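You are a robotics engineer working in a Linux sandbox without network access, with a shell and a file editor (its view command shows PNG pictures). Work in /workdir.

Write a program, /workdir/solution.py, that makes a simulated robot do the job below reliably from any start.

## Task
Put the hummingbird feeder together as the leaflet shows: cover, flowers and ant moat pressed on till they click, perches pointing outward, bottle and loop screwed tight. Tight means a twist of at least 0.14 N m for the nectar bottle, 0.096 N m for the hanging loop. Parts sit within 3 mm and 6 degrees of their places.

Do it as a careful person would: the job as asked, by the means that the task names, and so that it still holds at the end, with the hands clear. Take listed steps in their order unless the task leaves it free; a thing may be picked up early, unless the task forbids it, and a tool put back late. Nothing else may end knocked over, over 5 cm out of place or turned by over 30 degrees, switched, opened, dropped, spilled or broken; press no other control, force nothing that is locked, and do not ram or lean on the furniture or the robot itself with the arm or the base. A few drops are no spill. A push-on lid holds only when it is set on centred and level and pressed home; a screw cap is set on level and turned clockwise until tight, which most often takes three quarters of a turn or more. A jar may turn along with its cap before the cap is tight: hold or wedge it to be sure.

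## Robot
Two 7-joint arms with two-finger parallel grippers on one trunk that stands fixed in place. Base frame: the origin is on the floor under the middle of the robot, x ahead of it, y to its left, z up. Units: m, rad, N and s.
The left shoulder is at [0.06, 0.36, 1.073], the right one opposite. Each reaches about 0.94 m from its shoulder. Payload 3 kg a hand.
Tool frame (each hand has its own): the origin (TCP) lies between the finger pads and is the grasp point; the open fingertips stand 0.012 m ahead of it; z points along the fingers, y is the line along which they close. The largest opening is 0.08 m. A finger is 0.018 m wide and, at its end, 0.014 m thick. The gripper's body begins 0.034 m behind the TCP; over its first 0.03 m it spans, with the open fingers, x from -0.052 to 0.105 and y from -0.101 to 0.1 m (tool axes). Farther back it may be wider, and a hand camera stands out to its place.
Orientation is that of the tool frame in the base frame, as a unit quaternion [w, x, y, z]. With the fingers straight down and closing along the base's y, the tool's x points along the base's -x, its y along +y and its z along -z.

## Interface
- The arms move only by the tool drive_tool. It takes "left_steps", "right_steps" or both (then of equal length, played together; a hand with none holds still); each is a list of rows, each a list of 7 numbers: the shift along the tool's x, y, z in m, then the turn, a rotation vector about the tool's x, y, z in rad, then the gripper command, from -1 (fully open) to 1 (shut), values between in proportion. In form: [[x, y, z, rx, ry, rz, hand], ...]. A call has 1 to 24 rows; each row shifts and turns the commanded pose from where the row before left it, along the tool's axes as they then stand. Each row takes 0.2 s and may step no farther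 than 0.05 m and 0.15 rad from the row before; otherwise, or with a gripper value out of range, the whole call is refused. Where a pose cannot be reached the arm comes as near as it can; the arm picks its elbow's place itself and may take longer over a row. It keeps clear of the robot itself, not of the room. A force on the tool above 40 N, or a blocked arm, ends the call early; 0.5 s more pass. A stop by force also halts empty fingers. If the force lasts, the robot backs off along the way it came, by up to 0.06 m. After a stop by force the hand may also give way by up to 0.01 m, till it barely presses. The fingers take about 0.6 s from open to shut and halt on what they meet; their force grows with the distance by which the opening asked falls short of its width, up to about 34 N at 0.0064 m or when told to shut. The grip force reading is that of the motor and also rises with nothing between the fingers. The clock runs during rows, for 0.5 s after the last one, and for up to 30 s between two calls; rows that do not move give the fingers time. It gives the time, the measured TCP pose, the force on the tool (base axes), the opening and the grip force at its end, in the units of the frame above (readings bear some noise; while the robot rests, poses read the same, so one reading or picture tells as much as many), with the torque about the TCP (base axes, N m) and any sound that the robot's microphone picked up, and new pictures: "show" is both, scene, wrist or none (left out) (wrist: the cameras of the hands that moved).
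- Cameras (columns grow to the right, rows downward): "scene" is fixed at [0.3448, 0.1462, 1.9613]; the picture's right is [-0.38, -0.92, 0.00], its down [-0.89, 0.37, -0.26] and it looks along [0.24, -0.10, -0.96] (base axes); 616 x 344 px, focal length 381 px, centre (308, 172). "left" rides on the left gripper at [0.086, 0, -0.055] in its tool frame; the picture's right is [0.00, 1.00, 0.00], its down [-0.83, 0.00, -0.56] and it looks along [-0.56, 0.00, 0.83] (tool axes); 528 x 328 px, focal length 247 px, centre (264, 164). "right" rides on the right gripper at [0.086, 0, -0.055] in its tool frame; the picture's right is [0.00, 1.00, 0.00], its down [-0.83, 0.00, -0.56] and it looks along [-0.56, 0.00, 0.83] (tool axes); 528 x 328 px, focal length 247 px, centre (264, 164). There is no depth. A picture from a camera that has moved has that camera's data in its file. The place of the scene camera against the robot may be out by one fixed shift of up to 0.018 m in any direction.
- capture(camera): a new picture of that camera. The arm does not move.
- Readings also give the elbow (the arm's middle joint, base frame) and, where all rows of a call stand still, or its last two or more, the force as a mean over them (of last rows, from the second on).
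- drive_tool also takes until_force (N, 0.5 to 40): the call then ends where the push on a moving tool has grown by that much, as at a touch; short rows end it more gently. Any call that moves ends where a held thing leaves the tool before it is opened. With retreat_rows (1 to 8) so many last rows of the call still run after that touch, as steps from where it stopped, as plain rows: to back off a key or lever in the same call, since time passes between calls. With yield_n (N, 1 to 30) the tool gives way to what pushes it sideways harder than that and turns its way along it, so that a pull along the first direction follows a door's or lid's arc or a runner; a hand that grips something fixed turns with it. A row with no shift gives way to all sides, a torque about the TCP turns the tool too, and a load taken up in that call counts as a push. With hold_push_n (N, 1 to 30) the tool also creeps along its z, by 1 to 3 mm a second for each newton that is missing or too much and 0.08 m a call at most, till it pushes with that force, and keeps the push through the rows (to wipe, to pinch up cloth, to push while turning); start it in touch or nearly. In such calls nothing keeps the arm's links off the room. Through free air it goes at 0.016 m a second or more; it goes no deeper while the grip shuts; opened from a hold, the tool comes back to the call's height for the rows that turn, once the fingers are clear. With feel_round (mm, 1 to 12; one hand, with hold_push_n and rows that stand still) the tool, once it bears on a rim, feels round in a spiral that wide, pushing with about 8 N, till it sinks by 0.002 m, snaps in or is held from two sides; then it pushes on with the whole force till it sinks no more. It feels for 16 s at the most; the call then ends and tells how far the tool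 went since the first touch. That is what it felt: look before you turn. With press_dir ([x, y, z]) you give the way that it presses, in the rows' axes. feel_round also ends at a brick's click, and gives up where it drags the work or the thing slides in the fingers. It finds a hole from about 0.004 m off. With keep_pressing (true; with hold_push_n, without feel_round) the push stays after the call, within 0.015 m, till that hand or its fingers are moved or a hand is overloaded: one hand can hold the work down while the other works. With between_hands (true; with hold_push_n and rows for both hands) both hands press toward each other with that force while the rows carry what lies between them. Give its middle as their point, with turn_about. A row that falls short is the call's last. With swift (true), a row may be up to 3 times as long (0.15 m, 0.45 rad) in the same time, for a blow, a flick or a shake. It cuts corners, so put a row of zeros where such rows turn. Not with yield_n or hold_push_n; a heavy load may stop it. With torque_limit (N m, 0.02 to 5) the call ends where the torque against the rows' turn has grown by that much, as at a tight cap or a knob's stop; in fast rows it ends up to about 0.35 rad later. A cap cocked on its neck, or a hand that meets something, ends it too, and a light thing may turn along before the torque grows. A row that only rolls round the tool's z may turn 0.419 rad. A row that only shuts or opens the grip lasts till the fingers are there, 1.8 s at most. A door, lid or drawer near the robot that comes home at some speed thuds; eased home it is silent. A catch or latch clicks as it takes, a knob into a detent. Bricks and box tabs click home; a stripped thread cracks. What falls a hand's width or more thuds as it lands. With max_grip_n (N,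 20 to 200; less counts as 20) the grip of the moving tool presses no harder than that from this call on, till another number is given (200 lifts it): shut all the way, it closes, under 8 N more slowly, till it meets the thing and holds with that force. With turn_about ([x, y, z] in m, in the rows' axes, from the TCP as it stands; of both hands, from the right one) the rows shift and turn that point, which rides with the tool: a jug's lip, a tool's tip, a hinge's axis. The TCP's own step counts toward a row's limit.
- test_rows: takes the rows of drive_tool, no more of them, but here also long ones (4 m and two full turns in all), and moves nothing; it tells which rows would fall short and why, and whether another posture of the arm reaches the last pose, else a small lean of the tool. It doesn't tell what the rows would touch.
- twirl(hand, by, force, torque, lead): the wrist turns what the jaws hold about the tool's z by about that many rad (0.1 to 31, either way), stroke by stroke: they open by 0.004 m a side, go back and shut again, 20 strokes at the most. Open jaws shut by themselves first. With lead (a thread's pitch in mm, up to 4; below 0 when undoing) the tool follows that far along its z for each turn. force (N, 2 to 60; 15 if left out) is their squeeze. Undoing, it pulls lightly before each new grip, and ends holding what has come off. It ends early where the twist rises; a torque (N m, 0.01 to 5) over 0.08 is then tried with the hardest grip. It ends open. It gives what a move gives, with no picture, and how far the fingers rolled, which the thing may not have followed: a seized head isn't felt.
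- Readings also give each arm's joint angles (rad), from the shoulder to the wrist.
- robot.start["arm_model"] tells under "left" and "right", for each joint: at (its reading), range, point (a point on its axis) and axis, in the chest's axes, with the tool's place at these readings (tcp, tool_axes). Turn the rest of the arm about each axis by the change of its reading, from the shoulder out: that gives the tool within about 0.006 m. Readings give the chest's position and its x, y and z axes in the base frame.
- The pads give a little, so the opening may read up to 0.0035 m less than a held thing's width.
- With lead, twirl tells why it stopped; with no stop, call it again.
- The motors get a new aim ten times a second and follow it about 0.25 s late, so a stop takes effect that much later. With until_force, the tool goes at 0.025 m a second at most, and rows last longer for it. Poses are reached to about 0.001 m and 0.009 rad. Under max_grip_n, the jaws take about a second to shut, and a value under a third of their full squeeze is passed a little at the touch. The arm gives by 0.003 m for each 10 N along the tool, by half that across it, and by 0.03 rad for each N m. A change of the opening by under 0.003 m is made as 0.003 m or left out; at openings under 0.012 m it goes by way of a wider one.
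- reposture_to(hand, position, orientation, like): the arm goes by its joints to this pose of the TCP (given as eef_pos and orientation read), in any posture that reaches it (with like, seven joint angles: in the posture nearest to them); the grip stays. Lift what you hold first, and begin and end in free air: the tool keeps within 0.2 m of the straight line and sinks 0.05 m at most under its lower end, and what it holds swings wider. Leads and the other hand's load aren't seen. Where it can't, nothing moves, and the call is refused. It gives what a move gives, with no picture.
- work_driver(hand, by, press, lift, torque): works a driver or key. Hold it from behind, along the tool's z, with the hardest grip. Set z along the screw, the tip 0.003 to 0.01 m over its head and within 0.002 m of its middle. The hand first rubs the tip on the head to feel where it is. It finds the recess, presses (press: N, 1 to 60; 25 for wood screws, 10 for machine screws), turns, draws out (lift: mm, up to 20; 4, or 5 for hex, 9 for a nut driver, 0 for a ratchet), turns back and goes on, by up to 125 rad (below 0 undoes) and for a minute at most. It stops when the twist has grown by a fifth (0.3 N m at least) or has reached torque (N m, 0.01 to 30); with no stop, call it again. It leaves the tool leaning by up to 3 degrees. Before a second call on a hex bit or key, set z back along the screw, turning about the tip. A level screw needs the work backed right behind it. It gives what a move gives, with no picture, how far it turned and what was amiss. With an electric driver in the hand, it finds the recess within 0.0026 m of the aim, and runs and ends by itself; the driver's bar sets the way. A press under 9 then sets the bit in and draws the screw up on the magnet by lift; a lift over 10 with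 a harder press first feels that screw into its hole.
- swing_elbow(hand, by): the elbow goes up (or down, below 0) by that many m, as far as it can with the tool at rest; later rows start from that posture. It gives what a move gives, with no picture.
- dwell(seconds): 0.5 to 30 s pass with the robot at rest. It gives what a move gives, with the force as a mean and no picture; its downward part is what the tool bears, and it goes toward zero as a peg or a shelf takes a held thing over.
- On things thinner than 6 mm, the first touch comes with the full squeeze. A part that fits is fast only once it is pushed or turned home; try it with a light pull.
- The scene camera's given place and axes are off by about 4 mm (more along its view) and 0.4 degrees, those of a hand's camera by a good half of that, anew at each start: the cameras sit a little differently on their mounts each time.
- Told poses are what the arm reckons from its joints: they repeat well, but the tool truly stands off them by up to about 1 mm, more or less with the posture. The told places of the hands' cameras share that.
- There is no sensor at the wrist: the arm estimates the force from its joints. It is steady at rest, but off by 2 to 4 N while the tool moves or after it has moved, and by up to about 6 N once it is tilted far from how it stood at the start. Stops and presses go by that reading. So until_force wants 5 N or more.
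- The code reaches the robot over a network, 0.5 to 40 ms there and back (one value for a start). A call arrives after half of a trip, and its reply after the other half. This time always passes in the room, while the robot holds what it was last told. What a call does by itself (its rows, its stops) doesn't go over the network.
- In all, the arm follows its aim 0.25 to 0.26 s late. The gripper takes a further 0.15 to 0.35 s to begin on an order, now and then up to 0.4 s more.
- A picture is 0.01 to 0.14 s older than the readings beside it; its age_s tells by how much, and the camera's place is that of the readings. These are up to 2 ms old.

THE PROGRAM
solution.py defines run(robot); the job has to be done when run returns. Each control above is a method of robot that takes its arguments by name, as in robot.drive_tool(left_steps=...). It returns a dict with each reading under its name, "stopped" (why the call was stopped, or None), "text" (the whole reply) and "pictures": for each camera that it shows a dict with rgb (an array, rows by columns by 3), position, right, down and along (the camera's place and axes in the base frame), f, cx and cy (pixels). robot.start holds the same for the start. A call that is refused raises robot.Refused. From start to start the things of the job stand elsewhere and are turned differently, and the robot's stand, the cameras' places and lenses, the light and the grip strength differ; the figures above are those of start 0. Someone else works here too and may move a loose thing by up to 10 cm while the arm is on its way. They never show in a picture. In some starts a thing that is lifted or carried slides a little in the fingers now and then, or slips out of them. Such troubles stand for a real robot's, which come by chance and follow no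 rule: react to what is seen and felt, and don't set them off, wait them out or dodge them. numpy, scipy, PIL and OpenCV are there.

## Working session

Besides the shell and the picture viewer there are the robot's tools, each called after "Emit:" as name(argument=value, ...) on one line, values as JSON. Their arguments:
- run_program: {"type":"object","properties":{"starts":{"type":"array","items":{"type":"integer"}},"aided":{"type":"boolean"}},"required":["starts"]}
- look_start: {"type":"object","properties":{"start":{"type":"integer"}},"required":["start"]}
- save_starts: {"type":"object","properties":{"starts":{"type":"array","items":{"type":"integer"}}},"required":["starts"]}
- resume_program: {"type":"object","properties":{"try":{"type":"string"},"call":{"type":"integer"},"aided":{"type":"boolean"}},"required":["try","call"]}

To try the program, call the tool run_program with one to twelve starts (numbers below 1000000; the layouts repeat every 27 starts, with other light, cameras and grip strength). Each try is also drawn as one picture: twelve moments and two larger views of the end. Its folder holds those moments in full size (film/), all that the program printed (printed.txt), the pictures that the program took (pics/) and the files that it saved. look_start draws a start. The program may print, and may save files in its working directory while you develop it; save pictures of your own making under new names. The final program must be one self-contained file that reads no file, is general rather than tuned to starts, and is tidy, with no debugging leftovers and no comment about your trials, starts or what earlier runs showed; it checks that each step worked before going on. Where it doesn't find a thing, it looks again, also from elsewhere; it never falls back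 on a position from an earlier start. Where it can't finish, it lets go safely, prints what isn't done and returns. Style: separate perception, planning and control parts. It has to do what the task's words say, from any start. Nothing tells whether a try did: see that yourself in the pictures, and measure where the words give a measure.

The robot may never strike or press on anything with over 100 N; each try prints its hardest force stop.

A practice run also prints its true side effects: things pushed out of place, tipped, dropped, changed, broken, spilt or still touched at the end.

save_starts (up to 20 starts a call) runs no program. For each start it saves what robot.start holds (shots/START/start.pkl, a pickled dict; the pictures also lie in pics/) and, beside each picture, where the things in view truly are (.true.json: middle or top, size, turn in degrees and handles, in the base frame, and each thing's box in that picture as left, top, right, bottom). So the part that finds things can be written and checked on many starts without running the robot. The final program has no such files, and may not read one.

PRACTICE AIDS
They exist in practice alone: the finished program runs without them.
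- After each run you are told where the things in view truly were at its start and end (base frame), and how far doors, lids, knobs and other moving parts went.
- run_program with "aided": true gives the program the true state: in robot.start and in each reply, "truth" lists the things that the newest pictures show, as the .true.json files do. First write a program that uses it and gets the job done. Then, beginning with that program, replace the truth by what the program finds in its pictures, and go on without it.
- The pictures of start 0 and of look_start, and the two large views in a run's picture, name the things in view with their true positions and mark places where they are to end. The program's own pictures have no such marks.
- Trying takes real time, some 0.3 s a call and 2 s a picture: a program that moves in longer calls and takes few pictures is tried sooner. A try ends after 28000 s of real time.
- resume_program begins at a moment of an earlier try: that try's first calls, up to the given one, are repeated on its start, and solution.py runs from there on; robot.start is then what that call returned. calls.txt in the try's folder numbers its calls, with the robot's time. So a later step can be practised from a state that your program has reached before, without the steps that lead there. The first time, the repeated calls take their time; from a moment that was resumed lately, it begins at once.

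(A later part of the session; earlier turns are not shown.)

```bash
cd /workdir/dev; sed -n 420,820p src/20_perception.py
```

```text
                and apart(centre, spot) < max(0.02, 0.7 * sighting.kind.radius)]
        if near:
            near[0].append(sighting)
        else:
            groups.append((spot, [sighting]))
    votes = []
    for _, group in groups:
        kind = max(KINDS, key=lambda kind: sum(item.weight ** 3 for item in group if item.kind is kind))
        votes.append((sum(item.weight for item in group), next(item for item in group if item.kind is kind)))
    votes.sort(key=lambda vote: -vote[0])
    return [Part(kind, item.pose) for kind, count in wanted.items()
            for item in [item for vote, item in votes if item.kind is kind and vote > 1][:count]]


# ---------------------------------------------------------------- measuring a pose from outlines

Fit = namedtuple("Fit", "motion mount support points")

ON_TOP = (0.01, 0.01, 0, 0, 0, 0.3)     # how far a pose may be off: along x, y, z and about them (rad)
EDGE_BIAS = 0.2                         # how far blur may move all edges in or out, in pixels


def outline(view, solids):
    """Samples of the sharp outlines that no other of the solids covers: points, pixels, normals, colours."""
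    samples, normals, offsets, starts = [], [], [], [0]
    for index, solid in enumerate(solids):
        pixels = view.project(solid.points)
        order = cv2.convexHull(pixels.astype(np.float32), returnPoints=False)[:, 0]
        corners, points = pixels[order], solid.points[order]
        sides = np.roll(corners, -1, axis=0) - corners
        lengths = np.maximum(np.linalg.norm(sides, axis=1), 1e-9)
        outward = sides[:, ::-1] * (1, -1) / lengths[:, None]
        normals.append(outward)
        offsets.append((corners * outward).sum(axis=1))
        starts.append(starts[-1] + len(corners))
        if solid.sharp:
            ends = np.cumsum(lengths)
            along = np.arange(0.7, ends[-1], max(1.5, ends[-1] / 300))
            k = np.searchsorted(ends, along)
            share = (1 - (ends[k] - along) / lengths[k])[:, None]
            samples.append((points[k] + (np.roll(points, -1, axis=0) - points)[k] * share, outward[k],
                            np.full(len(k), index)))
    points, outward, owner = (np.concatenate(column) for column in zip(*samples))
    pixels = view.project(points)
    free = view.shows(pixels, 3)
    for gap in (0.2, 2.0):
        outside = np.maximum.reduceat((pixels + gap * outward) @ np.vstack(normals).T - np.concatenate(offsets),
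                                      starts[:-1], axis=1) > 0
        outside[np.arange(len(owner)), owner] = True
        free &= outside.all(axis=1)
    return points[free], pixels[free], outward[free]


def clutter(view, others, colour):
    """For each pixel the height up to which an outline of this colour cannot be trusted there."""
    heights = np.zeros(view.rgb.shape[:2], np.float32)
    solids = [(np.inf if solid.colour == colour else solid.points[:, 2].max(), solid.points)
              for part in others for solid in part.solids()]
    for height, points in sorted(solids, key=lambda item: item[0]):
        if len(corners := np.round(view.silhouette(points)).astype(np.int32)):
            cv2.fillConvexPoly(heights, cv2.convexHull(corners), min(float(height), 9.0))
    return np.where(view.finger_mask, 9.0, cv2.dilate(heights, disc(2)))


def find_edges(view, colour, pixels, outward, reach):
    """Along each normal, the offset and the strength of the nearest strong step down in contrast."""
    along = np.arange(-reach - 1, reach + 1.01, 0.5)
    lines = pixels[:, None] + outward[:, None] * along[:, None]
    sideways = outward[:, None, ::-1] * (0.7, -0.7)
    profiles = sum(contrast(sample(view.balanced, lines + k * sideways), colour) for k in (-1, 0, 1)) / 3
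    fall, places = profiles[:, :-3] - profiles[:, 3:], (along[:-3] + along[3:]) / 2
    k = (fall * np.exp(-0.5 * (places / (1.2 * reach)) ** 2)).argmax(axis=1).clip(1, len(places) - 2)
    before, peak, after = (fall[np.arange(len(k)), k + step] for step in (-1, 0, 1))
    fine = np.clip(0.5 * (before - after) / np.minimum(before - 2 * peak + after, -1e-6), -1, 1)
    return places[k] + 0.5 * fine, np.where(peak >= 0.8 * np.maximum(before, after), peak, 0)


def fit_outlines(views, parts, others, pivot, spread=ON_TOP, reaches=(8, 5, 3, 2, 2), mount_spread=(0,) * 6):
    """The rigid motion that lays the parts' outlines on the edges in the views.

    The spreads tell how far the parts (in the pivot's frame) and the camera's mount may be off.
    Support is the share of the outlines that lies on an edge afterwards.
    """
    solids = [solid for part in parts for solid in part.solids()]
    colours = sorted({solid.colour for solid in solids if solid.sharp})
    limits = {(view, colour): clutter(view, list(others) + [part for part in parts if part.kind.colour != colour
                                                            and len(parts) > 1], colour)
              for view in views for colour in colours}
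    spreads, state = np.array([*spread, *mount_spread, EDGE_BIAS], float), np.zeros(13)
    cameras = [view.camera for view in views]
    support = count = 0
    for reach in (*reaches, None):
        motion = pivot @ frame(state[:3], rotation(state[3:6])) @ inverse(pivot)
        mount = frame(state[6:9], rotation(state[9:12]))
        rows, offsets, strengths = [np.zeros((0, 13))], [np.zeros(0)], [np.zeros(0)]
        for view, camera in zip(views, cameras):
            view.camera = camera @ mount
            for colour in colours:
                points, pixels, outward = outline(view, [solid._replace(points=moved(motion, solid.points))
                                                         for solid in solids if solid.colour == colour])
                column, row = pixels.round().astype(int).T
                keep = limits[view, colour][row, column] < points[:, 2] + 0.001
                points, pixels, outward = points[keep], pixels[keep], outward[keep]
                if not len(points):
                    continue
                offset, strength = find_edges(view, colour, pixels, outward, reach or 2)
                local = view.local(points)
                slope = np.c_[outward, -(outward * local[:, :2]).sum(axis=1) / local[:, 2]] * view.focal / local[:, 2:]
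                pull = slope @ view.camera[:3, :3].T
                lever = points - moved(motion, pivot[:3, 3])
                rows.append(np.c_[pull @ pivot[:3, :3], np.cross(lever, pull) @ pivot[:3, :3],
                                  -slope, -np.cross(local, slope), np.ones(len(points))])
                offsets.append(offset - state[12])
                strengths.append(strength / max(0.3 * np.percentile(strength, 75), 0.025))
            view.camera = camera
        rows, offsets, found = np.vstack(rows) * spreads, np.concatenate(offsets), np.concatenate(strengths) > 1
        count, support = len(found), np.sum(found & (np.abs(offsets) < 0.9)) / max(len(found), 1)
        if reach is None or found.sum() < 8:
            break
        rows, offsets, step = rows[found], offsets[found], np.zeros(13)
        prior = state / np.maximum(spreads, 1e-12)
        for scale in (reach / 2, reach / 4, reach / 5):
            weights = 0.5 / (1 + ((offsets - rows @ step) / scale) ** 2)
            step = np.linalg.solve(rows.T * weights @ rows + np.eye(13), rows.T * weights @ offsets - prior)
        state += step * spreads
    return Fit(motion, mount, support, count)


def match_closely(plan, part, others):
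    """The pose of a part that lies about where it did, with the evidence for it."""
    kind = part.kind
    sighting = plan.identify([part], part.spot, 0.018, kind.symmetry)
    first, matches = Part(kind, sighting.pose), []
    rolls = kind is LOOP        # it may lie rolled onto either side of its ring
    for angle, spin in itertools.product((0, 180), (0, 25, -25)) if rolls else [(0, 0)]:
        level = turned(first.pose, angle, first.spot)
        guess = Part(kind, level @ turn(Z, spin))
        pivot = frame(guess.middle, Part(kind, level).footing[:3, :3])
        fit = fit_outlines([plan.view], [guess], others, pivot, (0.01, 0.01, 0, 0.4 * rolls, 0.03 * rolls, 0.3))
        pose = fit.motion @ guess.pose
        if rolls:
            pose = shifted(turned(level, azimuth(pose[:3, 2]) - azimuth(level[:3, 2])), (pose - level)[:3, 3] * (X + Y))
        matches.append((pose, fit.support + 0.4 * max(sighting.quality, 0)))
    return max(matches, key=lambda match: match[1])


def find_peg_turn(views, cover, others, turns):
    """Of some turns of the cover, the one that lays its pegs' outlines on the sharpest steps of shading."""
    pegs = np.array(around(PEG, 4))
    scores = np.zeros(len(turns))
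    for view in views:
        shade = np.log(view.balanced[..., 0] + 0.05)
        hidden = clutter(view, others, None) > cover.position[2] + 0.012
        hidden |= view.mask([cover.solids()[2].points], grow=2)
        for k, angle in enumerate(turns):
            solids = [Solid(moved(turned(cover.pose, angle), peg), "red") for peg in pegs]
            _, pixels, outward = outline(view, solids)
            column, row = pixels.round().astype(int).T
            lines = (pixels[:, None] + outward[:, None] * np.array([[-0.9], [0.9]]))[~hidden[row, column]]
            if len(lines):
                steps = np.convolve(np.diff(sample(shade, lines))[:, 0], np.ones(3) / 3, "same")
                scores[k] += np.minimum(np.abs(steps), 0.2).sum() / math.sqrt(len(lines) + 20)
    near = np.abs(turns - turns[scores.argmax()]) < 2.1
    weights = np.maximum(scores - 0.85 * scores.max(), 0) * near
    return float(weights @ turns / max(weights.sum(), 1e-9)), scores.max() / max(np.median(scores), 1e-9)


def measure_held(view, part, tool, others):
    """The pose of a part between the fingers: about as it was gripped, or else as it has slid down since."""
    pivot = frame(tool[:3, 3]) @ turn(Z, azimuth(tool[:3, 0]))
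    fit = fit_outlines([view], [part], others, pivot, (0.0005, 0.0004, 0.0005, 0.004, 0.01, 0.04), (5, 3, 2, 2))
    for spin in (20, -20) if part.kind is LOOP else ():     # it may have lain rolled
        roll = part.pose @ turn(Z, spin) @ inverse(part.pose)
        rolled = fit_outlines([view], [Part(LOOP, roll @ part.pose)], others, pivot,
                              (0.001, 0.0005, 0.001, 0.01, 0.06, 0.2), (8, 5, 3, 2, 2))
        if rolled.support > fit.support + 0.1:
            fit = rolled._replace(motion=rolled.motion @ roll)
    if fit.support < 0.5 and fit.points > 70:
        for slide in (0.003, 0.007, 0.011):
            slid = fit_outlines([view], [Part(part.kind, raised(part.pose, -slide))], others, pivot,
                                (0.001, 0.0005, 0.002, 0.004, 0.06, 0.04), (8, 5, 3, 2, 2))
            if slid.support > max(fit.support + 0.1, 0.55):
                fit = slid._replace(motion=slid.motion @ frame(-slide * Z))
        if fit.support < 0.25:
            raise Trouble(f"the {part.kind.name} has shifted between the fingers")
    return fit.motion @ part.pose if fit.support > 0.4 else part.pose


# ---------------------------------------------------------------- parts that have fallen

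class Traces:
    """Where some views show the colour of a kind of part that none of the other parts accounts for."""

    def __init__(self, views, kind, others, top):
        self.views, self.kind, self.top = views, kind, top
        self.others = [other for other in others if other.kind.colour == kind.colour or other.kind not in (BASE, MOAT)]
        known = [solid.points for other in others for solid in other.solids() if solid.colour == kind.colour]
        ground = [moved(top.pose, box((0.003, top.size[0] - 0.003), (0.003, top.size[1] - 0.003), (0,)))]
        self.maps = []
        for view in views:
            unknown = view.finger_mask | view.mask([top.leaflet, *known], grow=1)
            if kind.colour in ("black", "clear"):
                unknown |= ~view.mask(ground)
            self.maps.append(np.pad((self._likeness(view.balanced) * ~unknown)[1:-1, 1:-1], 1).astype(np.float32))

    def _likeness(self, image):
        hues = hue_maps(image)
        if self.kind.colour == "black":
            light = contrast(image, "black") * -1
            ground = cv2.morphologyEx(light, cv2.MORPH_CLOSE, np.ones((45, 45), np.uint8))
            return np.clip((0.53 - light / (ground + 0.01)) / 0.1, -1, -hues["green"])
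        if self.kind.colour == "clear":
            blue = (image[..., 2] - image[..., 0]) / (image[..., 2] + image[..., 0] + 0.08)
            return np.clip((cv2.GaussianBlur(blue, (0, 0), 2) - 0.02) / 0.02, -1, 1) * (hues["red"] < 0)
        return hues[self.kind.colour]

    def agreement(self, points, least=-1):
        """For each set of points, how well they fall on the traces."""
        scores = [np.maximum(sample(image, view.project(some)), least).mean(axis=1)
                  for some in np.array_split(points, len(points) // 5000 + 1) for view, image in zip(self.views, self.maps)]
        return np.hstack([np.mean(scores[k:k + len(self.views)], axis=0) for k in range(0, len(scores), len(self.views))])

    def samples(self, count):
        """Some points of the part, from its middle."""
        return np.random.default_rng(0).choice(self.kind.cloud, count) - self.kind.middle

    def locate(self, places):
        """The one of some places at which the part's middle most likely is, however the part is turned."""
        spun = np.vstack(around(self.samples(12) @ self.kind.rest[:3, :3].T, 5))
        return places[self.agreement(places[:, None] + spun, least=-0.2).argmax()]

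    def pose_near(self, guess):
        """The pose of the part near a guess, and the share of its outlines that supports it."""
        kind, steps = self.kind, np.arange(-0.036, 0.037, 0.004)
        places = guess.middle + box(steps, steps, steps)
        middle = self.locate(places[places[:, 2] > self.top.height + 0.003])
        attitudes = np.concatenate([Rotation.random(1200, random_state=0).as_matrix(),
                                    [(turn(Z, angle) @ kind.rest)[:3, :3] for angle in range(0, 360, 10)]])
        shapes, middles = self.samples(70) @ attitudes.transpose(0, 2, 1), np.tile(middle, (len(attitudes), 1))
        floors = self.top.height - (attitudes[:, 2] @ (kind.points - kind.middle).T).min(axis=1)
        shifts = np.vstack([np.zeros(3), np.eye(3), -np.eye(3)])
        for step in (0.006, 0.003, 0.003, 0.0015, 0.0015):
            trials = middles + step * shifts[:, None]
            trials[..., 2] = np.maximum(trials[..., 2], floors)
            scores = np.array([self.agreement(shapes + some[:, None]) for some in trials])
            middles = trials[scores.argmax(axis=0), np.arange(len(attitudes))]
        best = np.argsort(-scores.max(axis=0))[:16]
        found = []
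        for pose in [guess.pose, *(frame(middles[k], attitudes[k]) @ frame(-kind.middle) for k in best)]:
            fit = fit_outlines(self.views, [Part(kind, pose)], self.others, frame(moved(pose, kind.middle)),
                               (0.005,) * 3 + (0.3,) * 3, (6, 4, 3, 2, 2))
            sunk = self.top.height - moved(fit.motion @ pose, kind.points)[:, 2].min()
            found.append((fit.motion @ pose, fit.support * min(fit.points / 100, 1) - 50 * max(sunk - 0.002, 0)))
        return max(found, key=lambda item: item[1])


# ---------------------------------------------------------------- keeping track of the parts

class Scene:
    """What is known of the top and of the parts on it."""

    def __init__(self, top):
        self.top = top
        self.loose = []
        self.feeder = []    # the parts that are in place, the base first
        self.site = None    # where the feeder is to stand

    def others(self, *parts):
        return [part for part in self.loose + self.feeder if part not in parts]

    def fitted(self, *kinds):
        return [part for part in self.feeder if part.kind in kinds]

    def lying(self, kind):
        return [part for part in self.loose if part.kind is kind]

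    def free_seats(self, kind):
        if kind is BASE:    # its tabs square to the edges of the top
            return [frame(self.site, self.top.pose[:3, :3]) @ turn(Z, angle) for angle in range(0, 360, 90)]
        poses = [onto.pose @ seat for onto in self.fitted(JOINTS[kind].onto) for seat in seats(kind)]
        return [pose for pose in poses if all(apart(pose[:3, 3], part.position) > 0.02 for part in self.fitted(kind))]

    def skew(self, perch):
        """By how much a perch is turned on its peg from pointing straight out."""
        return wrapped(azimuth(perch.pose[:3, 0]) - azimuth(self.feeder[0].pose[:3, 0]), 90)

    def count_in(self, part):
        self.loose.remove(part)
        self.feeder.append(part)

    def move_feeder(self, motion):
        for part in self.feeder:
            part.pose = motion @ part.pose
        self.site = self.feeder[0].position

    def take_stock(self, views):
        """Finds the feeder and all loose parts in views from above."""
        for view in views:
            view.balance_on(self.top)
        plans = [Plan(view, self.top) for view in views]
        if self.feeder:
            sighting = max((plan.identify(self.feeder, spot, 0.03, 90) for plan in plans
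                            for spot in [self.site, *plan.patches("red")]), key=lambda item: item.weight)
            self.move_feeder(sighting.pose @ inverse(self.feeder[0].pose))
            for plan in plans:
                plan.blot_out(self.feeder)
        latest = self.feeder[1:][-1:]   # it may have come off again
        wanted = {kind: kind.count - len(set(self.fitted(kind)) - set(latest)) for kind in KINDS}
        known, self.loose = self.loose, merge([sighting for plan in plans for sighting in plan.sightings()], wanted)
        if latest and len(self.lying(latest[0].kind)) == wanted[latest[0].kind]:
            self.feeder.pop()
        for part in self.loose if self.site is not None else ():
            part.doubtful = not any(other.kind is part.kind and not other.doubtful and not other.askew
                                    and apart(other.middle, part.middle) < 0.012 for other in known)

    def missing(self):
        return [kind for kind in KINDS for _ in range(kind.count - len(self.lying(kind) + self.fitted(kind)))]

    def find_strays(self, views):
        """Looks for the missing parts on the top and on the other parts, lying any way up."""
        for kind in self.missing():
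            grid = self.top.grid(0.005)
            grounds = np.vstack([grid[self.top.leaflet_gap(grid) > 0], *(part.cloud for part in self.others())])
            middle = moved(kind.rest, kind.middle)
            place = Traces(views, kind, self.others(), self.top).locate(grounds + middle[2] * Z)
            self.loose.append(Part(kind, shifted(kind.rest, place - middle), doubtful=True))

    def inspect(self, views, part):
        """Finds out from several sides how a part lies that may have fallen."""
        kind, others = part.kind, self.others(part)
        pose, support = Traces(views, kind, others, self.top).pose_near(part) if len(views) > 1 else (None, 0)
        part.pose, part.doubtful = pose if support > 0.3 else part.pose, False
        part.askew = support > 0.3 and bool(
            kind.lean(part.pose[2, :3]) > 11 or part.cloud[:, 2].min() > self.top.height + 0.006
            or any(other.kind.hollow and apart(other.middle, part.middle) < 0.06 for other in others))
        if not part.askew:
            part.pose = kind.laid(part.pose, self.top.height)
        elif kind in JOINTS and not JOINTS[kind].clicks and any(
                within(seat, part.pose, 0.0035, 11) for seat in self.free_seats(kind)):     # it has dropped into place
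            part.pose = frame(part.position) @ turn(Z, azimuth(part.pose[:3, 0]))
            self.count_in(part)

    def measure(self, view, part):
        """Measures the pose of a lying part from close by, and corrects the places of its neighbours."""
        others = self.others(part)
        if part.askew:
            fit = fit_outlines([view], [part], Traces([], part.kind, others, self.top).others, frame(part.middle),
                               (0.003, 0.003, 0.0005, 0.03, 0.03, 0.08), (5, 3, 2, 2))
            pose, evidence = fit.motion @ part.pose, fit.support + 0.3 if fit.points > 30 else 1
        else:
            plan = Plan(view, self.top, [solid.points for fitted in self.feeder for solid in fitted.solids()])
            for other in self.loose:
                if other is not part and not other.askew and apart(other.middle, part.middle) < 0.2:
                    match = plan.match([other], 0.012)
                    if match.seen > 0.8 * match.area and match.score > 0.4 * match.area and np.linalg.norm(match.shift) > 0.002:
                        other.pose = shifted(other.pose, match.shift)
            pose, evidence = match_closely(plan, part, others)
        if evidence < (0.42 if part.kind is BOTTLE else 0.55):
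            raise Trouble(f"the {part.kind.name} is not where it was")
        part.pose = pose
        if part.kind is COVER and not part.askew:
            part.pose = turned(part.pose, find_peg_turn([view], part, others, np.arange(-45.0, 45.0))[0])

    def measure_feeder(self, view, guide, held=()):
        """Measures where the feeder stands, going by one of its parts; tells by how much it has turned."""
        base, before = self.feeder[0], self.feeder[0].pose
        if guide.kind in (BASE, COVER):
            hiding = [solid.points for part in [*held, *self.fitted(BOTTLE, MOAT, LOOP)] for solid in part.solids()]
            sighting = Plan(view, self.top, hiding).identify(self.fitted(BASE, PERCH, COVER, FLOWER), base.position, 0.012, 90)
            motion = sighting.pose @ inverse(before)
            if sighting.quality > 0.3 and not within(before, sighting.pose, 0.003, 4):
                self.move_feeder(motion)
            parts, spread = self.fitted(BASE, COVER, FLOWER), (0.003, 0.003, 0, 0, 0, 0.05)
        else:
            parts, spread = [guide], (0.003, 0.003, 0.0003, 0, 0, 0)
        fit = fit_outlines([view], parts, self.others(*parts), guide.pose, spread)
        if fit.points > 30:
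            if fit.support < 0.3:
                self.move_feeder(before @ inverse(base.pose))
                raise Trouble("the feeder is not where it was")
            self.move_feeder(fit.motion)
        return azimuth((base.pose @ inverse(before))[:3, 0])

    def confirm(self, view, part):
        """Checks that a part stands in the feeder as it should, and measures how it is turned there."""
        self.measure_feeder(view, self.fitted(JOINTS[part.kind].onto)[0] if part.kind in JOINTS else part)
        others = self.others(part)
        fit = fit_outlines([view], [part], others, part.pose, (0.001, 0.001, 0.0005, 0, 0, 0.1), (5, 3, 2, 2))
        if fit.points > 30 and fit.support < 0.22:
            raise Trouble(f"the {part.kind.name} is not seen in its place")
        if part.kind is COVER:
            part.pose = turned(part.pose, find_peg_turn([view], part, others, np.arange(-12, 12, 0.5))[0])
        elif part.kind in (PERCH, FLOWER, LOOP) and fit.support > 0.4:
            part.pose = turned(part.pose, azimuth(fit.motion[:3, 0]))
```

```bash
cd /workdir/dev; cat src/30_planning.py
```

```text
# ======================================================================================
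# Planning
# ======================================================================================

def tool_pose(point, facing, pitch=0, roll=0):
    """The tool pointing down with its camera toward an azimuth; a pitch raises the camera's side."""
    return frame(point) @ turn(Z, facing) @ turn(X, roll) @ turn(Y, -pitch) @ turn(X, 180)


def backed(pose, distance):
    return pose @ frame(-distance * Z)


# ---------------------------------------------------------------- what an arm reaches

Posture = namedtuple("Posture", "stretch bend twist outward wrist elbow")


class Reach:
    """The geometry of an arm that holds its elbow up."""

    UPPER_ARM, FOREARM, WRIST_OFFSET, HAND = 0.3266, 0.3928, 0.088, 0.207
    FOREARM_DIP = math.radians(12.1)
    STRETCH = 0.712         # the most from the shoulder to the wrist
    CROSSING = 0.18         # how far a hand goes over to the other arm's side

    def __init__(self, start, side):
        model = start["arm_model"][side]
        self.side, self.sign = side, 1 if side == "left" else -1
        self.shoulder = np.add(start["chest position"], model["point"][0])
        way = -np.sign(np.dot(model["axis"][6], model["tool_axes"][2]))
        self.rolls = np.sort(way * np.degrees(model["range"][6])) + (12, -12)
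        self.shunned = []   # poses at which something went wrong

    def posture(self, tip, pointing):
        flange = tip - self.HAND * pointing
        forearm = unit((flange - self.shoulder) * (1, 1, 0))
        for _ in range(4):
            outward = unit(forearm - (forearm @ pointing) * pointing)
            wrist = flange - self.WRIST_OFFSET * outward
            span = wrist - self.shoulder
            stretch = math.hypot(*span)
            cosine = (self.FOREARM ** 2 + stretch ** 2 - self.UPPER_ARM ** 2) / (2 * self.FOREARM * stretch)
            pitch = math.asin(span[2] / stretch) - math.acos(min(cosine, 1))
            heading = polar(1, azimuth(span))
            forearm = heading * math.cos(pitch - self.FOREARM_DIP) + Z * math.sin(pitch - self.FOREARM_DIP)
        elbow = wrist - self.FOREARM * (heading * math.cos(pitch) + Z * math.sin(pitch))
        twist = angle_between(pointing - (pointing @ forearm) * forearm, forearm * forearm[2] - Z)
        steady = angle_between(outward, forearm - (forearm @ pointing) * pointing) < 8
        return Posture(stretch, angle_between(forearm, pointing) * steady, twist, outward, wrist, elbow)

    def roll(self, pose, posture=None):
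        """The wrist's roll, anticlockwise seen from behind the tool and 0 with the camera toward the arm."""
        outward = (posture or self.posture(pose[:3, 3], pose[:3, 2])).outward
        roll = math.degrees(math.atan2(-outward @ pose[:3, 1], -outward @ pose[:3, 0]))
        return self.rolls.mean() + wrapped(roll - self.rolls.mean())

    def strain(self, pose, posture=None):
        """A cost that grows toward the arm's limits and is infinite beyond them."""
        posture = posture or self.posture(pose[:3, 3], pose[:3, 2])
        roll = self.roll(pose, posture)
        spare_roll = min(roll - self.rolls[0], self.rolls[1] - roll)
        crossing = -self.sign * min(pose[1, 3], posture.wrist[1], key=lambda y: self.sign * y)
        if not (0.25 < posture.stretch < self.STRETCH and posture.bend > 12 and posture.twist < 125
                and spare_roll > 0 and crossing < self.CROSSING):
            return math.inf
        return (30 * max(posture.stretch - 0.685, 0) + 0.03 * max(20 - spare_roll, 0) + 0.03 * max(30 - posture.bend, 0)
                + 0.02 * max(posture.twist - 85, 0) + 3 * max(crossing - 0.05, 0)
                + sum(2 for other in self.shunned if within(pose, other, 0.02, 8)))

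    def drawn_in(self, pose, height, radius):
        """The pose at no less than a height, moved toward the shoulder till it is within a radius and within reach."""
        pose = raised(pose, max(height - pose[2, 3], 0))
        inward = unit((self.shoulder - pose[:3, 3]) * (1, 1, 0))
        pose = shifted(pose, inward * max(apart(pose[:3, 3], self.shoulder) - radius, 0))
        for _ in range(3):
            excess = self.posture(pose[:3, 3], pose[:3, 2]).stretch - self.STRETCH + 0.006
            pose = shifted(pose, inward * max(excess, 0))
        return pose

    def between(self, start, goal):
        """Poses from one to another, swinging about the shoulder and rolling within the wrist's range."""
        ends = []
        for pose in (start, goal):
            heading = azimuth(pose[:3, 3] - self.shoulder)
            ends.append([heading, apart(pose[:3, 3], self.shoulder), pose[2, 3], self.roll(pose),
                         *pose[:3, 2] @ turn(Z, heading)[:3, :3]])
        swing, _, _, roll = np.subtract(ends[1], ends[0])[:4]
        sweep = math.hypot(max(abs(swing + roll), abs(roll)), angle_between(start[:3, 2], goal[:3, 2]))
        count = math.ceil(max(np.linalg.norm(goal[:3, 3] - start[:3, 3]) / 0.042, sweep / 7.8, 1))
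        path = []
        for heading, radius, height, roll, *pointing in np.linspace(*ends, count + 1)[1:-1]:
            tip = self.shoulder * (1, 1, 0) + polar(radius, heading) + height * Z
            pointing = unit(turn(Z, heading)[:3, :3] @ pointing)
            camera_side = turn(pointing, -roll)[:3, :3] @ -self.posture(tip, pointing).outward
            path.append(frame(tip, np.c_[camera_side, np.cross(pointing, camera_side), pointing]))
        return path + [goal]

    def station(self, ahead, inward, up):
        """A pose with the fingers down and the camera looking ahead, given from the shoulder."""
        return tool_pose(self.shoulder + (ahead, -self.sign * inward, up), 180)


# ---------------------------------------------------------------- what is in the way

def box_distances(points, boxes):
    """The distance of each point from each box."""
    outside = np.abs(points - boxes.mean(axis=2)[:, None]) - np.ptp(boxes, axis=2)[:, None] / 2
    return np.sqrt((np.maximum(outside, 0) ** 2).sum(axis=2))


def box_bounds(pose, boxes):
    """The lowest and the highest coordinates of each box that rides with a pose."""
    middles, halves = moved(pose, boxes.mean(axis=2)), np.ptp(boxes, axis=2) / 2 @ np.abs(pose[:3, :3]).T
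    return middles - halves, middles + halves


class Obstacles:
    """The top, the walls, the leaflet and some parts. Gaps are what is left beyond a safe margin."""

    RIGHT_ROOM, LEFT_ROOM = 0.15, 0.45      # beyond the ends of the top

    def __init__(self, top, parts):
        clouds = [top.leaflet_cloud, *(part.cloud for part in parts)]
        self.top, self.points = top, np.vstack(clouds)
        self.margins = np.where(np.arange(len(self.points)) < len(clouds[0]), 0.003, 0.001)
        self.tall = self.points[self.points[:, 2] > top.height + 0.06]

    def gaps(self, pose, posture, boxes):
        """The gaps of a hand made of boxes: to the things and walls, and to the top."""
        margins = np.where(np.arange(len(boxes)) < 4, 0.0005, 0.003)
        local = (self.points - pose[:3, 3]) @ pose[:3, :3]
        near = ((local > boxes[..., 0].min(axis=0) - 0.03) & (local < boxes[..., 1].max(axis=0) + 0.03)).all(axis=1)
        gap = (box_distances(local[near], boxes) - self.margins[near] - margins[:, None]).min(initial=0.03)

        low, high = box_bounds(inverse(self.top.pose) @ pose, boxes)
        low, high = (low - margins[:, None]).min(axis=0), (high + margins[:, None]).max(axis=0)
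        gap = min(gap, self.top.size[0] + Top.WALL_GAP - 0.002 - high[0], low[1] + self.RIGHT_ROOM,
                  self.top.size[1] + self.LEFT_ROOM - high[1])

        axle = 0.07 * np.cross(pose[:3, 2], posture.outward)
        for a, b, radius in ((posture.wrist - axle, posture.wrist + axle, 0.065), (posture.wrist, posture.elbow, 0.08)):
            along = np.clip((self.tall - a) @ (b - a) / ((b - a) @ (b - a)), 0, 1)
            gap = min(gap, np.linalg.norm(self.tall - a - along[:, None] * (b - a), axis=1).min() - radius)
        return gap, low[2]

    def cost(self, reach, poses, opening):
        """The cost of the worst of some poses of a hand; infinite if one is out of reach or touches something."""
        postures, strain, tightness = [], 0, 0
        for pose in poses:
            postures.append(reach.posture(pose[:3, 3], pose[:3, 2]))
            strain = max(strain, reach.strain(pose, postures[-1]))
            if strain == math.inf:
                return strain
        boxes = gripper_boxes(opening)
        for pose, posture in zip(poses, postures):
            gap, floor_gap = self.gaps(pose, posture, boxes)
            if min(gap, floor_gap) < 0:
                return math.inf
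            tightness = max(tightness, 200 * (0.007 - gap))
        return strain + tightness

    def route(self, reach, start, goal, boxes, laden=False):
        """A way between two poses, as low as will do, and over the top if the hand is laden."""
        def gap(pose):
            return min(self.gaps(pose, reach.posture(pose[:3, 3], pose[:3, 2]), boxes))

        def passable(pose, room):
            distances = [np.linalg.norm(pose[:3, 3] - end[:3, 3]) for end in (start, goal)]
            needed = min(room, *(end_gap + 5 * room * distance for end_gap, distance in zip(end_gaps, distances)))
            return (min(distances) < 0.04 or reach.strain(pose) < math.inf) and gap(pose) > needed - 0.002

        end_gaps = gap(start), gap(goal)
        least_inset = min(0.035, *(self.top.inset(end[:3, 3]) - 0.005 for end in (start, goal)))
        level = max(start[2, 3], goal[2, 3])
        ways = [[]] + [[reach.drawn_in(end, level + rise, radius) for end in (start, goal)] for radius, rise in sorted(
            itertools.product((1, 0.75, 0.67, 0.6, 0.5), (0, 0.03, 0.07, 0.12, 0.18, 0.25)), key=lambda way: way[1] - 0.25 * way[0])]
        for room, over_top in [(0.02, True), (0.01, True)] * laden + [(0.02, False), (0.002, False)]:
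            for corners in ways:
                path = []
                for a, b in itertools.pairwise([start, *corners, goal]):
                    if not np.allclose(a, b, atol=1e-4):
                        path += reach.between(a, b) + [b]       # a pose that comes twice keeps the corner from being cut
                if all(self.top.inset(pose[:3, 3]) > least_inset for pose in path if over_top) and all(
                        passable(pose, room) for pose in path):
                    return path[:-1]
        raise Trouble("there is no clear way for the arm")


# ---------------------------------------------------------------- grasps

# The tool's pose is in the part's frame. Only grasps that fit are used to put a part into the feeder.
Grasp = namedtuple("Grasp", "pose opening width cost fits")

# Where a part is gripped as it lies: the point between the pads, the azimuths of the camera, the width there,
# and the least height of the fingertips. A low point is held by the pads' lower corner, so far off their middle.
Hold = namedtuple("Hold", "point facings width tip_height rolls fitting_pitches cost corner",
                  defaults=[(0,), (), 0, 0])
PITCHES, SLIGHT_PITCHES = (0, 10, -10, 20, -20, 30, -27, 38, -33, 46, 54), (0, 10, -10, 20, -20)
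ROUND_ROLLS = (0, 15, -15, 28, -28, 38, -38)
HOLDS = {
    BASE: [Hold(polar(0.0608, angle) + 0.0245 * Z, (angle - 90, angle + 90), 0.0025, 0.0155, (0,), PITCHES)
           for angle in range(0, 360, 15) if 25 < angle % 90 < 65],
    PERCH: [Hold((0.001, 0, 0.012), (0,), 0.0138, 0.0025, (0, 14, -14), SLIGHT_PITCHES),
            Hold((0.001, 0, 0.012), (180,), 0.0138, 0.0025, (0, 14, -14), SLIGHT_PITCHES, cost=0.3),
            Hold((0, 0, 0.013), (90, 270), 0.0138, 0.0062, (0, 12, -12), cost=1, corner=0.004),
            Hold((0, 0, 0.012), (16, 32, 148, 164, 196, 212, 328, 344), 0.018, 0.0062, cost=2.5, corner=0.004),
            Hold((0, 0, 0.013), (58, 74, 106, 122, 238, 254, 286, 302), 0.018, 0.0062, cost=3, corner=0.004)],
    COVER: [Hold(0.021 * Z, range(45, 360, 90), 0.0489, 0.014, (0,), SLIGHT_PITCHES)],
    FLOWER: [Hold(0.0132 * Z, range(18, 360, 36), 0.0258, 0.0035, (0,), SLIGHT_PITCHES)],
    BOTTLE: [Hold((0.024, 0, 0.0277), (0,), 0.0546, 0.003, ROUND_ROLLS, (-27, -20, -10)),
             Hold((0.024, 0, 0.0277), (180,), 0.0546, 0.003, ROUND_ROLLS, cost=0.5),
             Hold((0, 0, 0.0277), (0, 180), 0.0546, 0.003, ROUND_ROLLS),
             Hold((-0.019, 0, 0.0277), (0, 180), 0.0546, 0.003, ROUND_ROLLS, cost=0.4),
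             Hold((-0.048, 0, 0.0277), (0, 180), 0.042, 0.003, ROUND_ROLLS, cost=1)],
    MOAT: [Hold(0.02 * Z, range(0, 360, 20), 0.0513, 0.006, (0,), SLIGHT_PITCHES)],
    LOOP: [Hold((-0.0124, 0, 0.0117), (0,), 0.0196, 0.0018, (0,), (-20,)),
           Hold((-0.0130, 0, 0.0125), (180,), 0.0196, 0.0018),
           Hold((0.0062, 0, 0.0064), (0, 180), 0.0276, 0.0014, cost=1, corner=0.003),
           Hold((-0.0125, 0, 0.013), (14, 28, 152, 166, 194, 208, 332, 346), 0.025, 0.007, cost=2, corner=0.005)]}

# Where the open fingers can close on both ends of a fitted perch's bar, to turn it on its peg.
BAR_HOLDS = [Hold((0.0265, 0, 0.0025), (0, 180), 0.036, -0.003, (0, 12, -12)),
             Hold((0.0265, 0, 0.0025), (20, 160, 200, 340), 0.0341, -0.003, (0, 12, -12), cost=1)]

# Where a part can be pinched however it lies: the point between the pads, the line across them and the width.
PINCHES = {
    BASE: [(polar(0.0608, angle) + 0.02 * Z, polar(1, angle), 0.0025) for angle in range(45, 360, 90)],
    PERCH: [(0.009 * Z, Y, 0.0138), (0.012 * Z, X, 0.0138), (0.0084 * Z, Z, 0.0166),
            (0.0265 * X + 0.0025 * Z, Y, 0.036), (0.0155 * X + 0.0025 * Z, Y, 0.0045)],
    COVER: [(0.021 * Z, polar(1, angle), 0.0489) for angle in range(0, 180, 15)],
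    FLOWER: [(0.007 * Z, Z, 0.0141)] + [(height * Z, polar(1, angle), width) for angle in range(18, 180, 36)
                                        for height, width in ((0.0132, 0.0258), (0.005, 0.0176))],
    BOTTLE: [(height * Z, polar(1, angle), 0.0556) for angle in range(0, 180, 20) for height in (0.045, 0.08)],
    MOAT: [(0.018 * Z, polar(1, angle), 0.0513) for angle in range(0, 180, 20)],
    LOOP: [(0.005 * Z, polar(1, angle), 0.0196) for angle in range(0, 180, 30)] + [
        (RING_HEIGHT * Z, X, 0.028), ((RING_HEIGHT + 0.008) * Z, Y, 0.0052), (0.0197 * Z, Z, 0.0393)]}


def deepest(pose, opening, tip_height, cloud, width=None):
    """A tool's pose drawn back till it clears the ground and a part on it; None if that leaves nothing to hold.

    With a width, the fingers must also be free to close on that width.
    """
    boxes = gripper_boxes(opening)
    lows = box_bounds(pose, boxes)[0][:, 2]
    least = max(max(tip_height - lows[:2].min(), 0.0045 - lows[2:].min()) / -pose[2, 2], -0.002)
    for back in np.arange(least, 0.0105, 0.002):
        local = moved(inverse(backed(pose, back)), cloud)
        if box_distances(local, boxes[4:7]).min() >= 0.002 and (width is None or min(
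< truncated lines 251-280 >
...ITCHES, (0, 0.005, -0.005), (0, 0.006)):
        across, opening = way * part.pose[:3, :3] @ line, width + 0.011
        roll = angle_between(across, Z) - 90
        pose = tool_pose(moved(grounded.pose, point), azimuth(across) + 90, pitch, roll) @ frame((offset, 0, -back))
        if abs(roll) < 40 and (pose := deepest(pose, opening, 0.0012, cloud, width)) is not None:
            shift = moved(inverse(pose) @ grounded.pose, point)     # of the point from the middle of the pads
            if shift[2] < 0.0105:
                cost = 0.015 * abs(pitch) + 0.04 * abs(roll) + 100 * np.linalg.norm(shift) + (width < 0.006)
                found.append(Grasp(inverse(grounded.pose) @ pose, opening, width, cost, False))
    return sorted(found, key=lambda grasp: grasp.cost)


# The grip from above for screwing: the height of the TCP over the part's origin, the opening and the width.
TopGrip = namedtuple("TopGrip", "height opening width")
TOP_GRIPS = {BOTTLE: TopGrip(0.090, 0.075, 0.0546), LOOP: TopGrip(RING_HEIGHT + 0.003, 0.045, 0.006)}


# ---------------------------------------------------------------- what to move where

Move = namedtuple("Move", "cost part reach grasp goal seated")


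class Planner:
    STANDOFF = 0.075        # back along the tool, where a part is looked at before it is picked
    HOVER = 0.055           # over a place, where it is looked at before a part is put there
    SITE_RADIUS = 0.112     # that the feeder needs, with its perches
    SITE_REACH = 0.745      # from a shoulder, within which the arm can do every step

    def __init__(self, scene, reaches):
        self.scene, self.reaches = scene, reaches

    def obstacles(self, *leaving_out):
        return Obstacles(self.scene.top, self.scene.others(*leaving_out))

    def serving(self, site):
        return [reach for reach in self.reaches if apart(site, reach.shoulder) < self.SITE_REACH
                and reach.sign * site[1] > TAB_RADIUS + 0.01 - Reach.CROSSING]

    def crowding(self, site, margin):
        return [part for part in self.scene.loose if part.kind is not BASE and np.linalg.norm(
            (part.cloud[::5] - site)[:, :2], axis=1).min() < self.SITE_RADIUS + margin]

    def choose_site(self):
        """The place for the feeder that asks for the fewest parts to be moved aside or passed between the arms."""
        top = self.scene.top

        def cost(site):
            reaches, crowding = self.serving(site), self.crowding(site, 0.01)
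            passed = [part for part in self.scene.loose if part not in crowding and not any(
                apart(part.middle, reach.shoulder) < 0.85 and reach.sign * part.middle[1] > -Reach.CROSSING
                for reach in reaches)]
            return (len(crowding) + len(passed) + 20 * max(0.135 - top.leaflet_gap(site), 0)
                    + 20 * max(0.11 - top.inset(site), 0)
                    + sum(15 * max(apart(site, reach.shoulder) - 0.69, 0) for reach in reaches) / len(reaches))

        sites = top.grid(0.01)
        sites = sites[(top.inset(sites) > 0.086) & (top.leaflet_gap(sites) > self.SITE_RADIUS)]
        tried = []
        for site in sorted((site for site in sites if self.serving(site)), key=cost):
            if len(tried) < 12 and all(apart(site, other) > 0.035 for other in tried):
                tried.append(site)
                if self.works_out(site):
                    return site
        if not tried:
            raise Trouble("there is no room for the feeder within reach")
        return tried[0]

    def works_out(self, site):
        """Plays the whole job through in thought."""
        scene = Scene(self.scene.top)
        scene.site, scene.loose = site, [Part(part.kind, part.pose) for part in self.scene.loose]
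        planner, spare_moves = Planner(scene, self.reaches), 14
        try:
            for kind in KINDS:
                while scene.lying(kind) and spare_moves:
                    move = planner.next_move(kind)
                    if move.seated:
                        move.part.pose = move.goal
                        scene.count_in(move.part)
                    else:
                        move.part.pose = move.part.kind.laid(move.goal, scene.top.height)
                        spare_moves -= 1
        except Trouble:
            return False
        return not scene.loose

    def pick_cost(self, obstacles, reach, pose, grasp):
        tool = pose @ grasp.pose
        poses = [tool, raised(tool, 0.02), *(backed(tool, distance) for distance in (0.015, 0.04, self.STANDOFF))]
        return obstacles.cost(reach, poses, grasp.opening)

    def place_cost(self, obstacles, reach, pose, grasp):
        tool = pose @ grasp.pose
        poses = [tool, raised(tool, self.HOVER), raised(tool, 0.02), backed(tool, 0.02), backed(tool, 0.05)]
        return obstacles.cost(reach, poses, grasp.opening)

    def picks(self, part, obstacles, choice, most):
        """The cheapest ways for each arm to pick a part: cost, arm, grasp."""
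        picks = []
        for reach in self.reaches:
            costs = ((grasp.cost + self.pick_cost(obstacles, reach, part.pose, grasp), reach, grasp) for grasp in choice)
            picks += itertools.islice((pick for pick in costs if pick[0] < math.inf), most)
        return sorted(picks, key=lambda pick: pick[0])

    def best_move(self, part, obstacles, picks, goals, seated):
        best = Move(math.inf, part, None, None, None, seated)
        for cost, reach, grasp in picks:
            for goal in goals if cost + 0.15 < best.cost else ():
                total = cost + self.place_cost(obstacles, reach, goal, grasp)
                if total < best.cost:
                    best = Move(total, part, reach, grasp, goal, seated)
        return best

    def seating(self, part):
        """The best way to take a part straight to a seat."""
        obstacles = self.obstacles(part)
        picks = self.picks(part, obstacles, [grasp for grasp in grasps(part.kind) if grasp.fits], 14)
        return self.best_move(part, obstacles, picks, self.scene.free_seats(part.kind), True)

    def free_spots(self, part, spare=0):
        """Places where a part can lie with some room to spare, the roomiest and handiest first."""
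        scene, top, radius = self.scene, self.scene.top, part.kind.radius + spare
        spots = top.grid(0.015)
        rooms = [top.inset(spots) + 0.2 * radius, top.leaflet_gap(spots) - 0.012,
                 np.linalg.norm(spots - scene.site, axis=1) - self.SITE_RADIUS - 0.005]
        rooms += [KDTree(other.cloud[:, :2]).query(spots[:, :2])[0]
                  for other in scene.loose if other is not part]
        room = np.min(rooms, axis=0) - radius
        far = np.min([np.linalg.norm((spots - reach.shoulder)[:, :2], axis=1)
                      for reach in self.serving(scene.site) or self.reaches], axis=0)
        costs = 40 * np.maximum(0.04 - room, 0) + 8 * np.maximum(far - 0.7, 0) + np.linalg.norm(spots - part.middle, axis=1)
        return [spots[k] for k in np.argsort(costs) if room[k] > 0.01]

    def takers(self, part, obstacles):
        """The arms and easy grasps that can bring a part to a free seat, as far as that can be told yet."""
        easy = [grasp for grasp in grasps(part.kind) if grasp.fits and grasp.cost < 0.7]
        if part.kind is BASE or not self.scene.fitted(JOINTS[part.kind].onto):
            return [(reach, grasp) for grasp in easy for reach in self.serving(self.scene.site) or self.reaches][:24]
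        goals = self.scene.free_seats(part.kind)
        return list(itertools.islice(((reach, grasp) for grasp in easy for reach in self.reaches if any(
            self.place_cost(obstacles, reach, goal, grasp) < math.inf for goal in goals)), 24))

    def relocation(self, part, away_from=()):
        """The best way to lay a part where it is out of the way and easy to take to its seat."""
        obstacles, kind = self.obstacles(part), part.kind
        picks, takers = self.picks(part, obstacles, grasps(kind), 6), self.takers(part, obstacles)
        best, tried = Move(math.inf, part, None, None, None, False), 0
        for spot in self.free_spots(part) if picks and takers else ():
            if any(apart(spot, other.middle) < kind.radius + 0.12 for other in away_from) or not any(
                    apart(spot, reach.shoulder) < 0.84 and reach.sign * spot[1] > -Reach.CROSSING for _, reach, _ in picks):
                continue
            for angle in range(0, 360, 30):
                goal = frame(spot) @ turn(Z, angle) @ kind.rest
                move = self.best_move(part, obstacles, picks, [goal], False)
                if move.cost + 0.1 < best.cost:
                    later = next((cost for reach, grasp in takers
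                                  if (cost := self.pick_cost(obstacles, reach, goal, grasp)) < 1.5), math.inf)
                    best = min(best, move._replace(cost=move.cost + later), key=lambda move: move.cost)
            tried += 1
            if best.cost < picks[0][0] + 0.3 * tried or tried > 60:
                break
        return best

    def righting(self, part):
        """The best way to pinch a part and let it go so that it topples to lie as it should, or nearer to that."""
        obstacles, kind, options = self.obstacles(part), part.kind, []
        releases = [tool_pose((0, 0, 0), 0, pitch, roll) for pitch in (*PITCHES, 62) for roll in (0, 12, -12)]
        for grasp in pinches(part):
            poses = np.array(releases) @ inverse(grasp.pose)
            pose = poses[(kind.lean(poses[:, 2, :3]) + [0.2 * angle_between(tool[:3, 2], -Z) for tool in releases]).argmin()]
            lowest = moved(pose, kind.points)[:, 2].min()
            drop = max(lowest - box_bounds(pose @ grasp.pose, gripper_boxes(grasp.opening))[0][:, 2].min() + 0.004, 0)
            options.append((grasp.cost + 0.03 * kind.lean(pose[2, :3]) + 100 * drop, grasp, raised(pose, drop - lowest)))
        outcomes = kind.lean(kind.toppled(np.array([pose[2, :3] for *_, pose in options]).reshape(-1, 3)))
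        best, spots = Move(math.inf, part, None, None, None, False), self.free_spots(part, 0.015)
        for k in np.argsort([cost for cost, *_ in options] + 0.05 * outcomes):
            cost, grasp, pose = options[k]
            if cost + 0.05 * outcomes[k] + 0.7 > best.cost:
                break
            for pick_cost, reach, _ in self.picks(part, obstacles, [grasp._replace(cost=cost + 0.05 * outcomes[k])], 1):
                near = [spot for spot in spots if apart(spot, reach.shoulder) < 0.78 and reach.sign * spot[1] > -0.12]
                goals = [frame(spot - moved(pose, kind.middle) * (X + Y)) @ turned(pose, angle, moved(pose, kind.middle))
                         for spot in near[:24:4] for angle in range(0, 360, 45)]
                best = min(best, self.best_move(part, obstacles, [(pick_cost, reach, grasp)], goals, False),
                           key=lambda move: move.cost)
        return best

    def moves(self, kind):
        """Moves toward seating a part of this kind, from the most direct on; some may be impossible."""
        loose = self.scene.loose
        hindering = sorted((part for part in loose if part.askew), key=lambda part: -part.middle[2]) or self.crowding(
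            self.scene.site, -0.003 if self.scene.feeder else 0.004)
        parts = hindering or self.scene.lying(kind)
        if not hindering:
            yield min(map(self.seating, parts), key=lambda move: move.cost)
        yield from (self.righting(part) if part.askew else self.relocation(part) for part in parts)
        for part in parts:
            choice = pinches(part) if part.askew else grasps(part.kind)
            for other in sorted(loose, key=lambda other: apart(other.middle, part.middle)):
                if other is not part and not other.askew and apart(other.middle, part.middle) < other.kind.radius + 0.14 \
                        and self.picks(part, self.obstacles(part, other), choice, 1):
                    yield self.relocation(other, away_from=[part])
            if not part.askew and not self.picks(part, self.obstacles(part), choice, 1):
                yield self.righting(part)

    def next_move(self, kind):
        for move in self.moves(kind):
            if move.cost < math.inf:
                return move
        raise Trouble(f"no arm can get the {kind.name} to its place")

    def allows(self, move):
        """Whether a planned move is still possible."""
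        obstacles = self.obstacles(move.part)
        return (self.pick_cost(obstacles, move.reach, move.part.pose, move.grasp)
                + self.place_cost(obstacles, move.reach, move.goal, move.grasp)) < math.inf

    def leaves_room(self, part, reach, tool, opening):
        """Whether the hand that holds a part touches nothing at a pose."""
        posture = reach.posture(tool[:3, 3], tool[:3, 2])
        return min(self.obstacles(part).gaps(tool, posture, gripper_boxes(opening))) > -0.003

    def viewpoints(self, reach, part):
        """Poses from which the camera sees a part from several sides, slants and distances."""
        obstacles, poses = self.obstacles(), []
        toward_arm = azimuth(reach.shoulder - part.position)
        for roll, pitch, distance in ((-80, 0, 0.17), (-80, -30, 0.2), (0, 0, 0.26), (0, 25, 0.17), (80, 25, 0.22),
                                      (80, -30, 0.17), (165, 0, 0.17), (165, -25, 0.22)):
            choice = [tool_pose(part.middle, toward_arm - reach.sign * roll, pitch + lean) @ frame(-CAMERA - further * CAMERA_AIM)
                      for further in (distance, distance + 0.05) for lean in (0, 12, -12)]
            poses += itertools.islice((pose for pose in choice if obstacles.cost(
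                reach, [pose, raised(pose, -0.015)], FULL_OPENING) < 1), 1)
        return poses

    def nudging(self, perch):
        """The arm and the grasp, if there is one, by which a perch can be turned on its peg."""
        picks = self.picks(perch, self.obstacles(perch), grasps_at(PERCH, BAR_HOLDS), 8)
        return picks[0][1:] if picks else (None, None)

    def screwing(self, part, preferred):
        """The arm and the tool's first pose for half a turn of a standing part."""
        obstacles, grip, best = self.obstacles(part), TOP_GRIPS[part.kind], (math.inf, None, None)
        facings = azimuth(part.pose[:3, 0]) + np.arange(0, 360, 180 if part.kind is LOOP else 20)
        for reach, facing in itertools.product(self.reaches, facings):
            tool = tool_pose(part.position + grip.height * Z, facing)
            stroke = [turned(tool, -angle) for angle in range(0, 181, 20)]
            cost = obstacles.cost(reach, stroke + [raised(tool, 0.035)], grip.opening) + (reach is not preferred)
            if cost < best[0] and reach.roll(stroke[-1]) < reach.roll(tool):
                best = cost, reach, tool
        if best[0] == math.inf:
            raise Trouble(f"no arm can turn the {part.kind.name}")
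        return best[1:]
```

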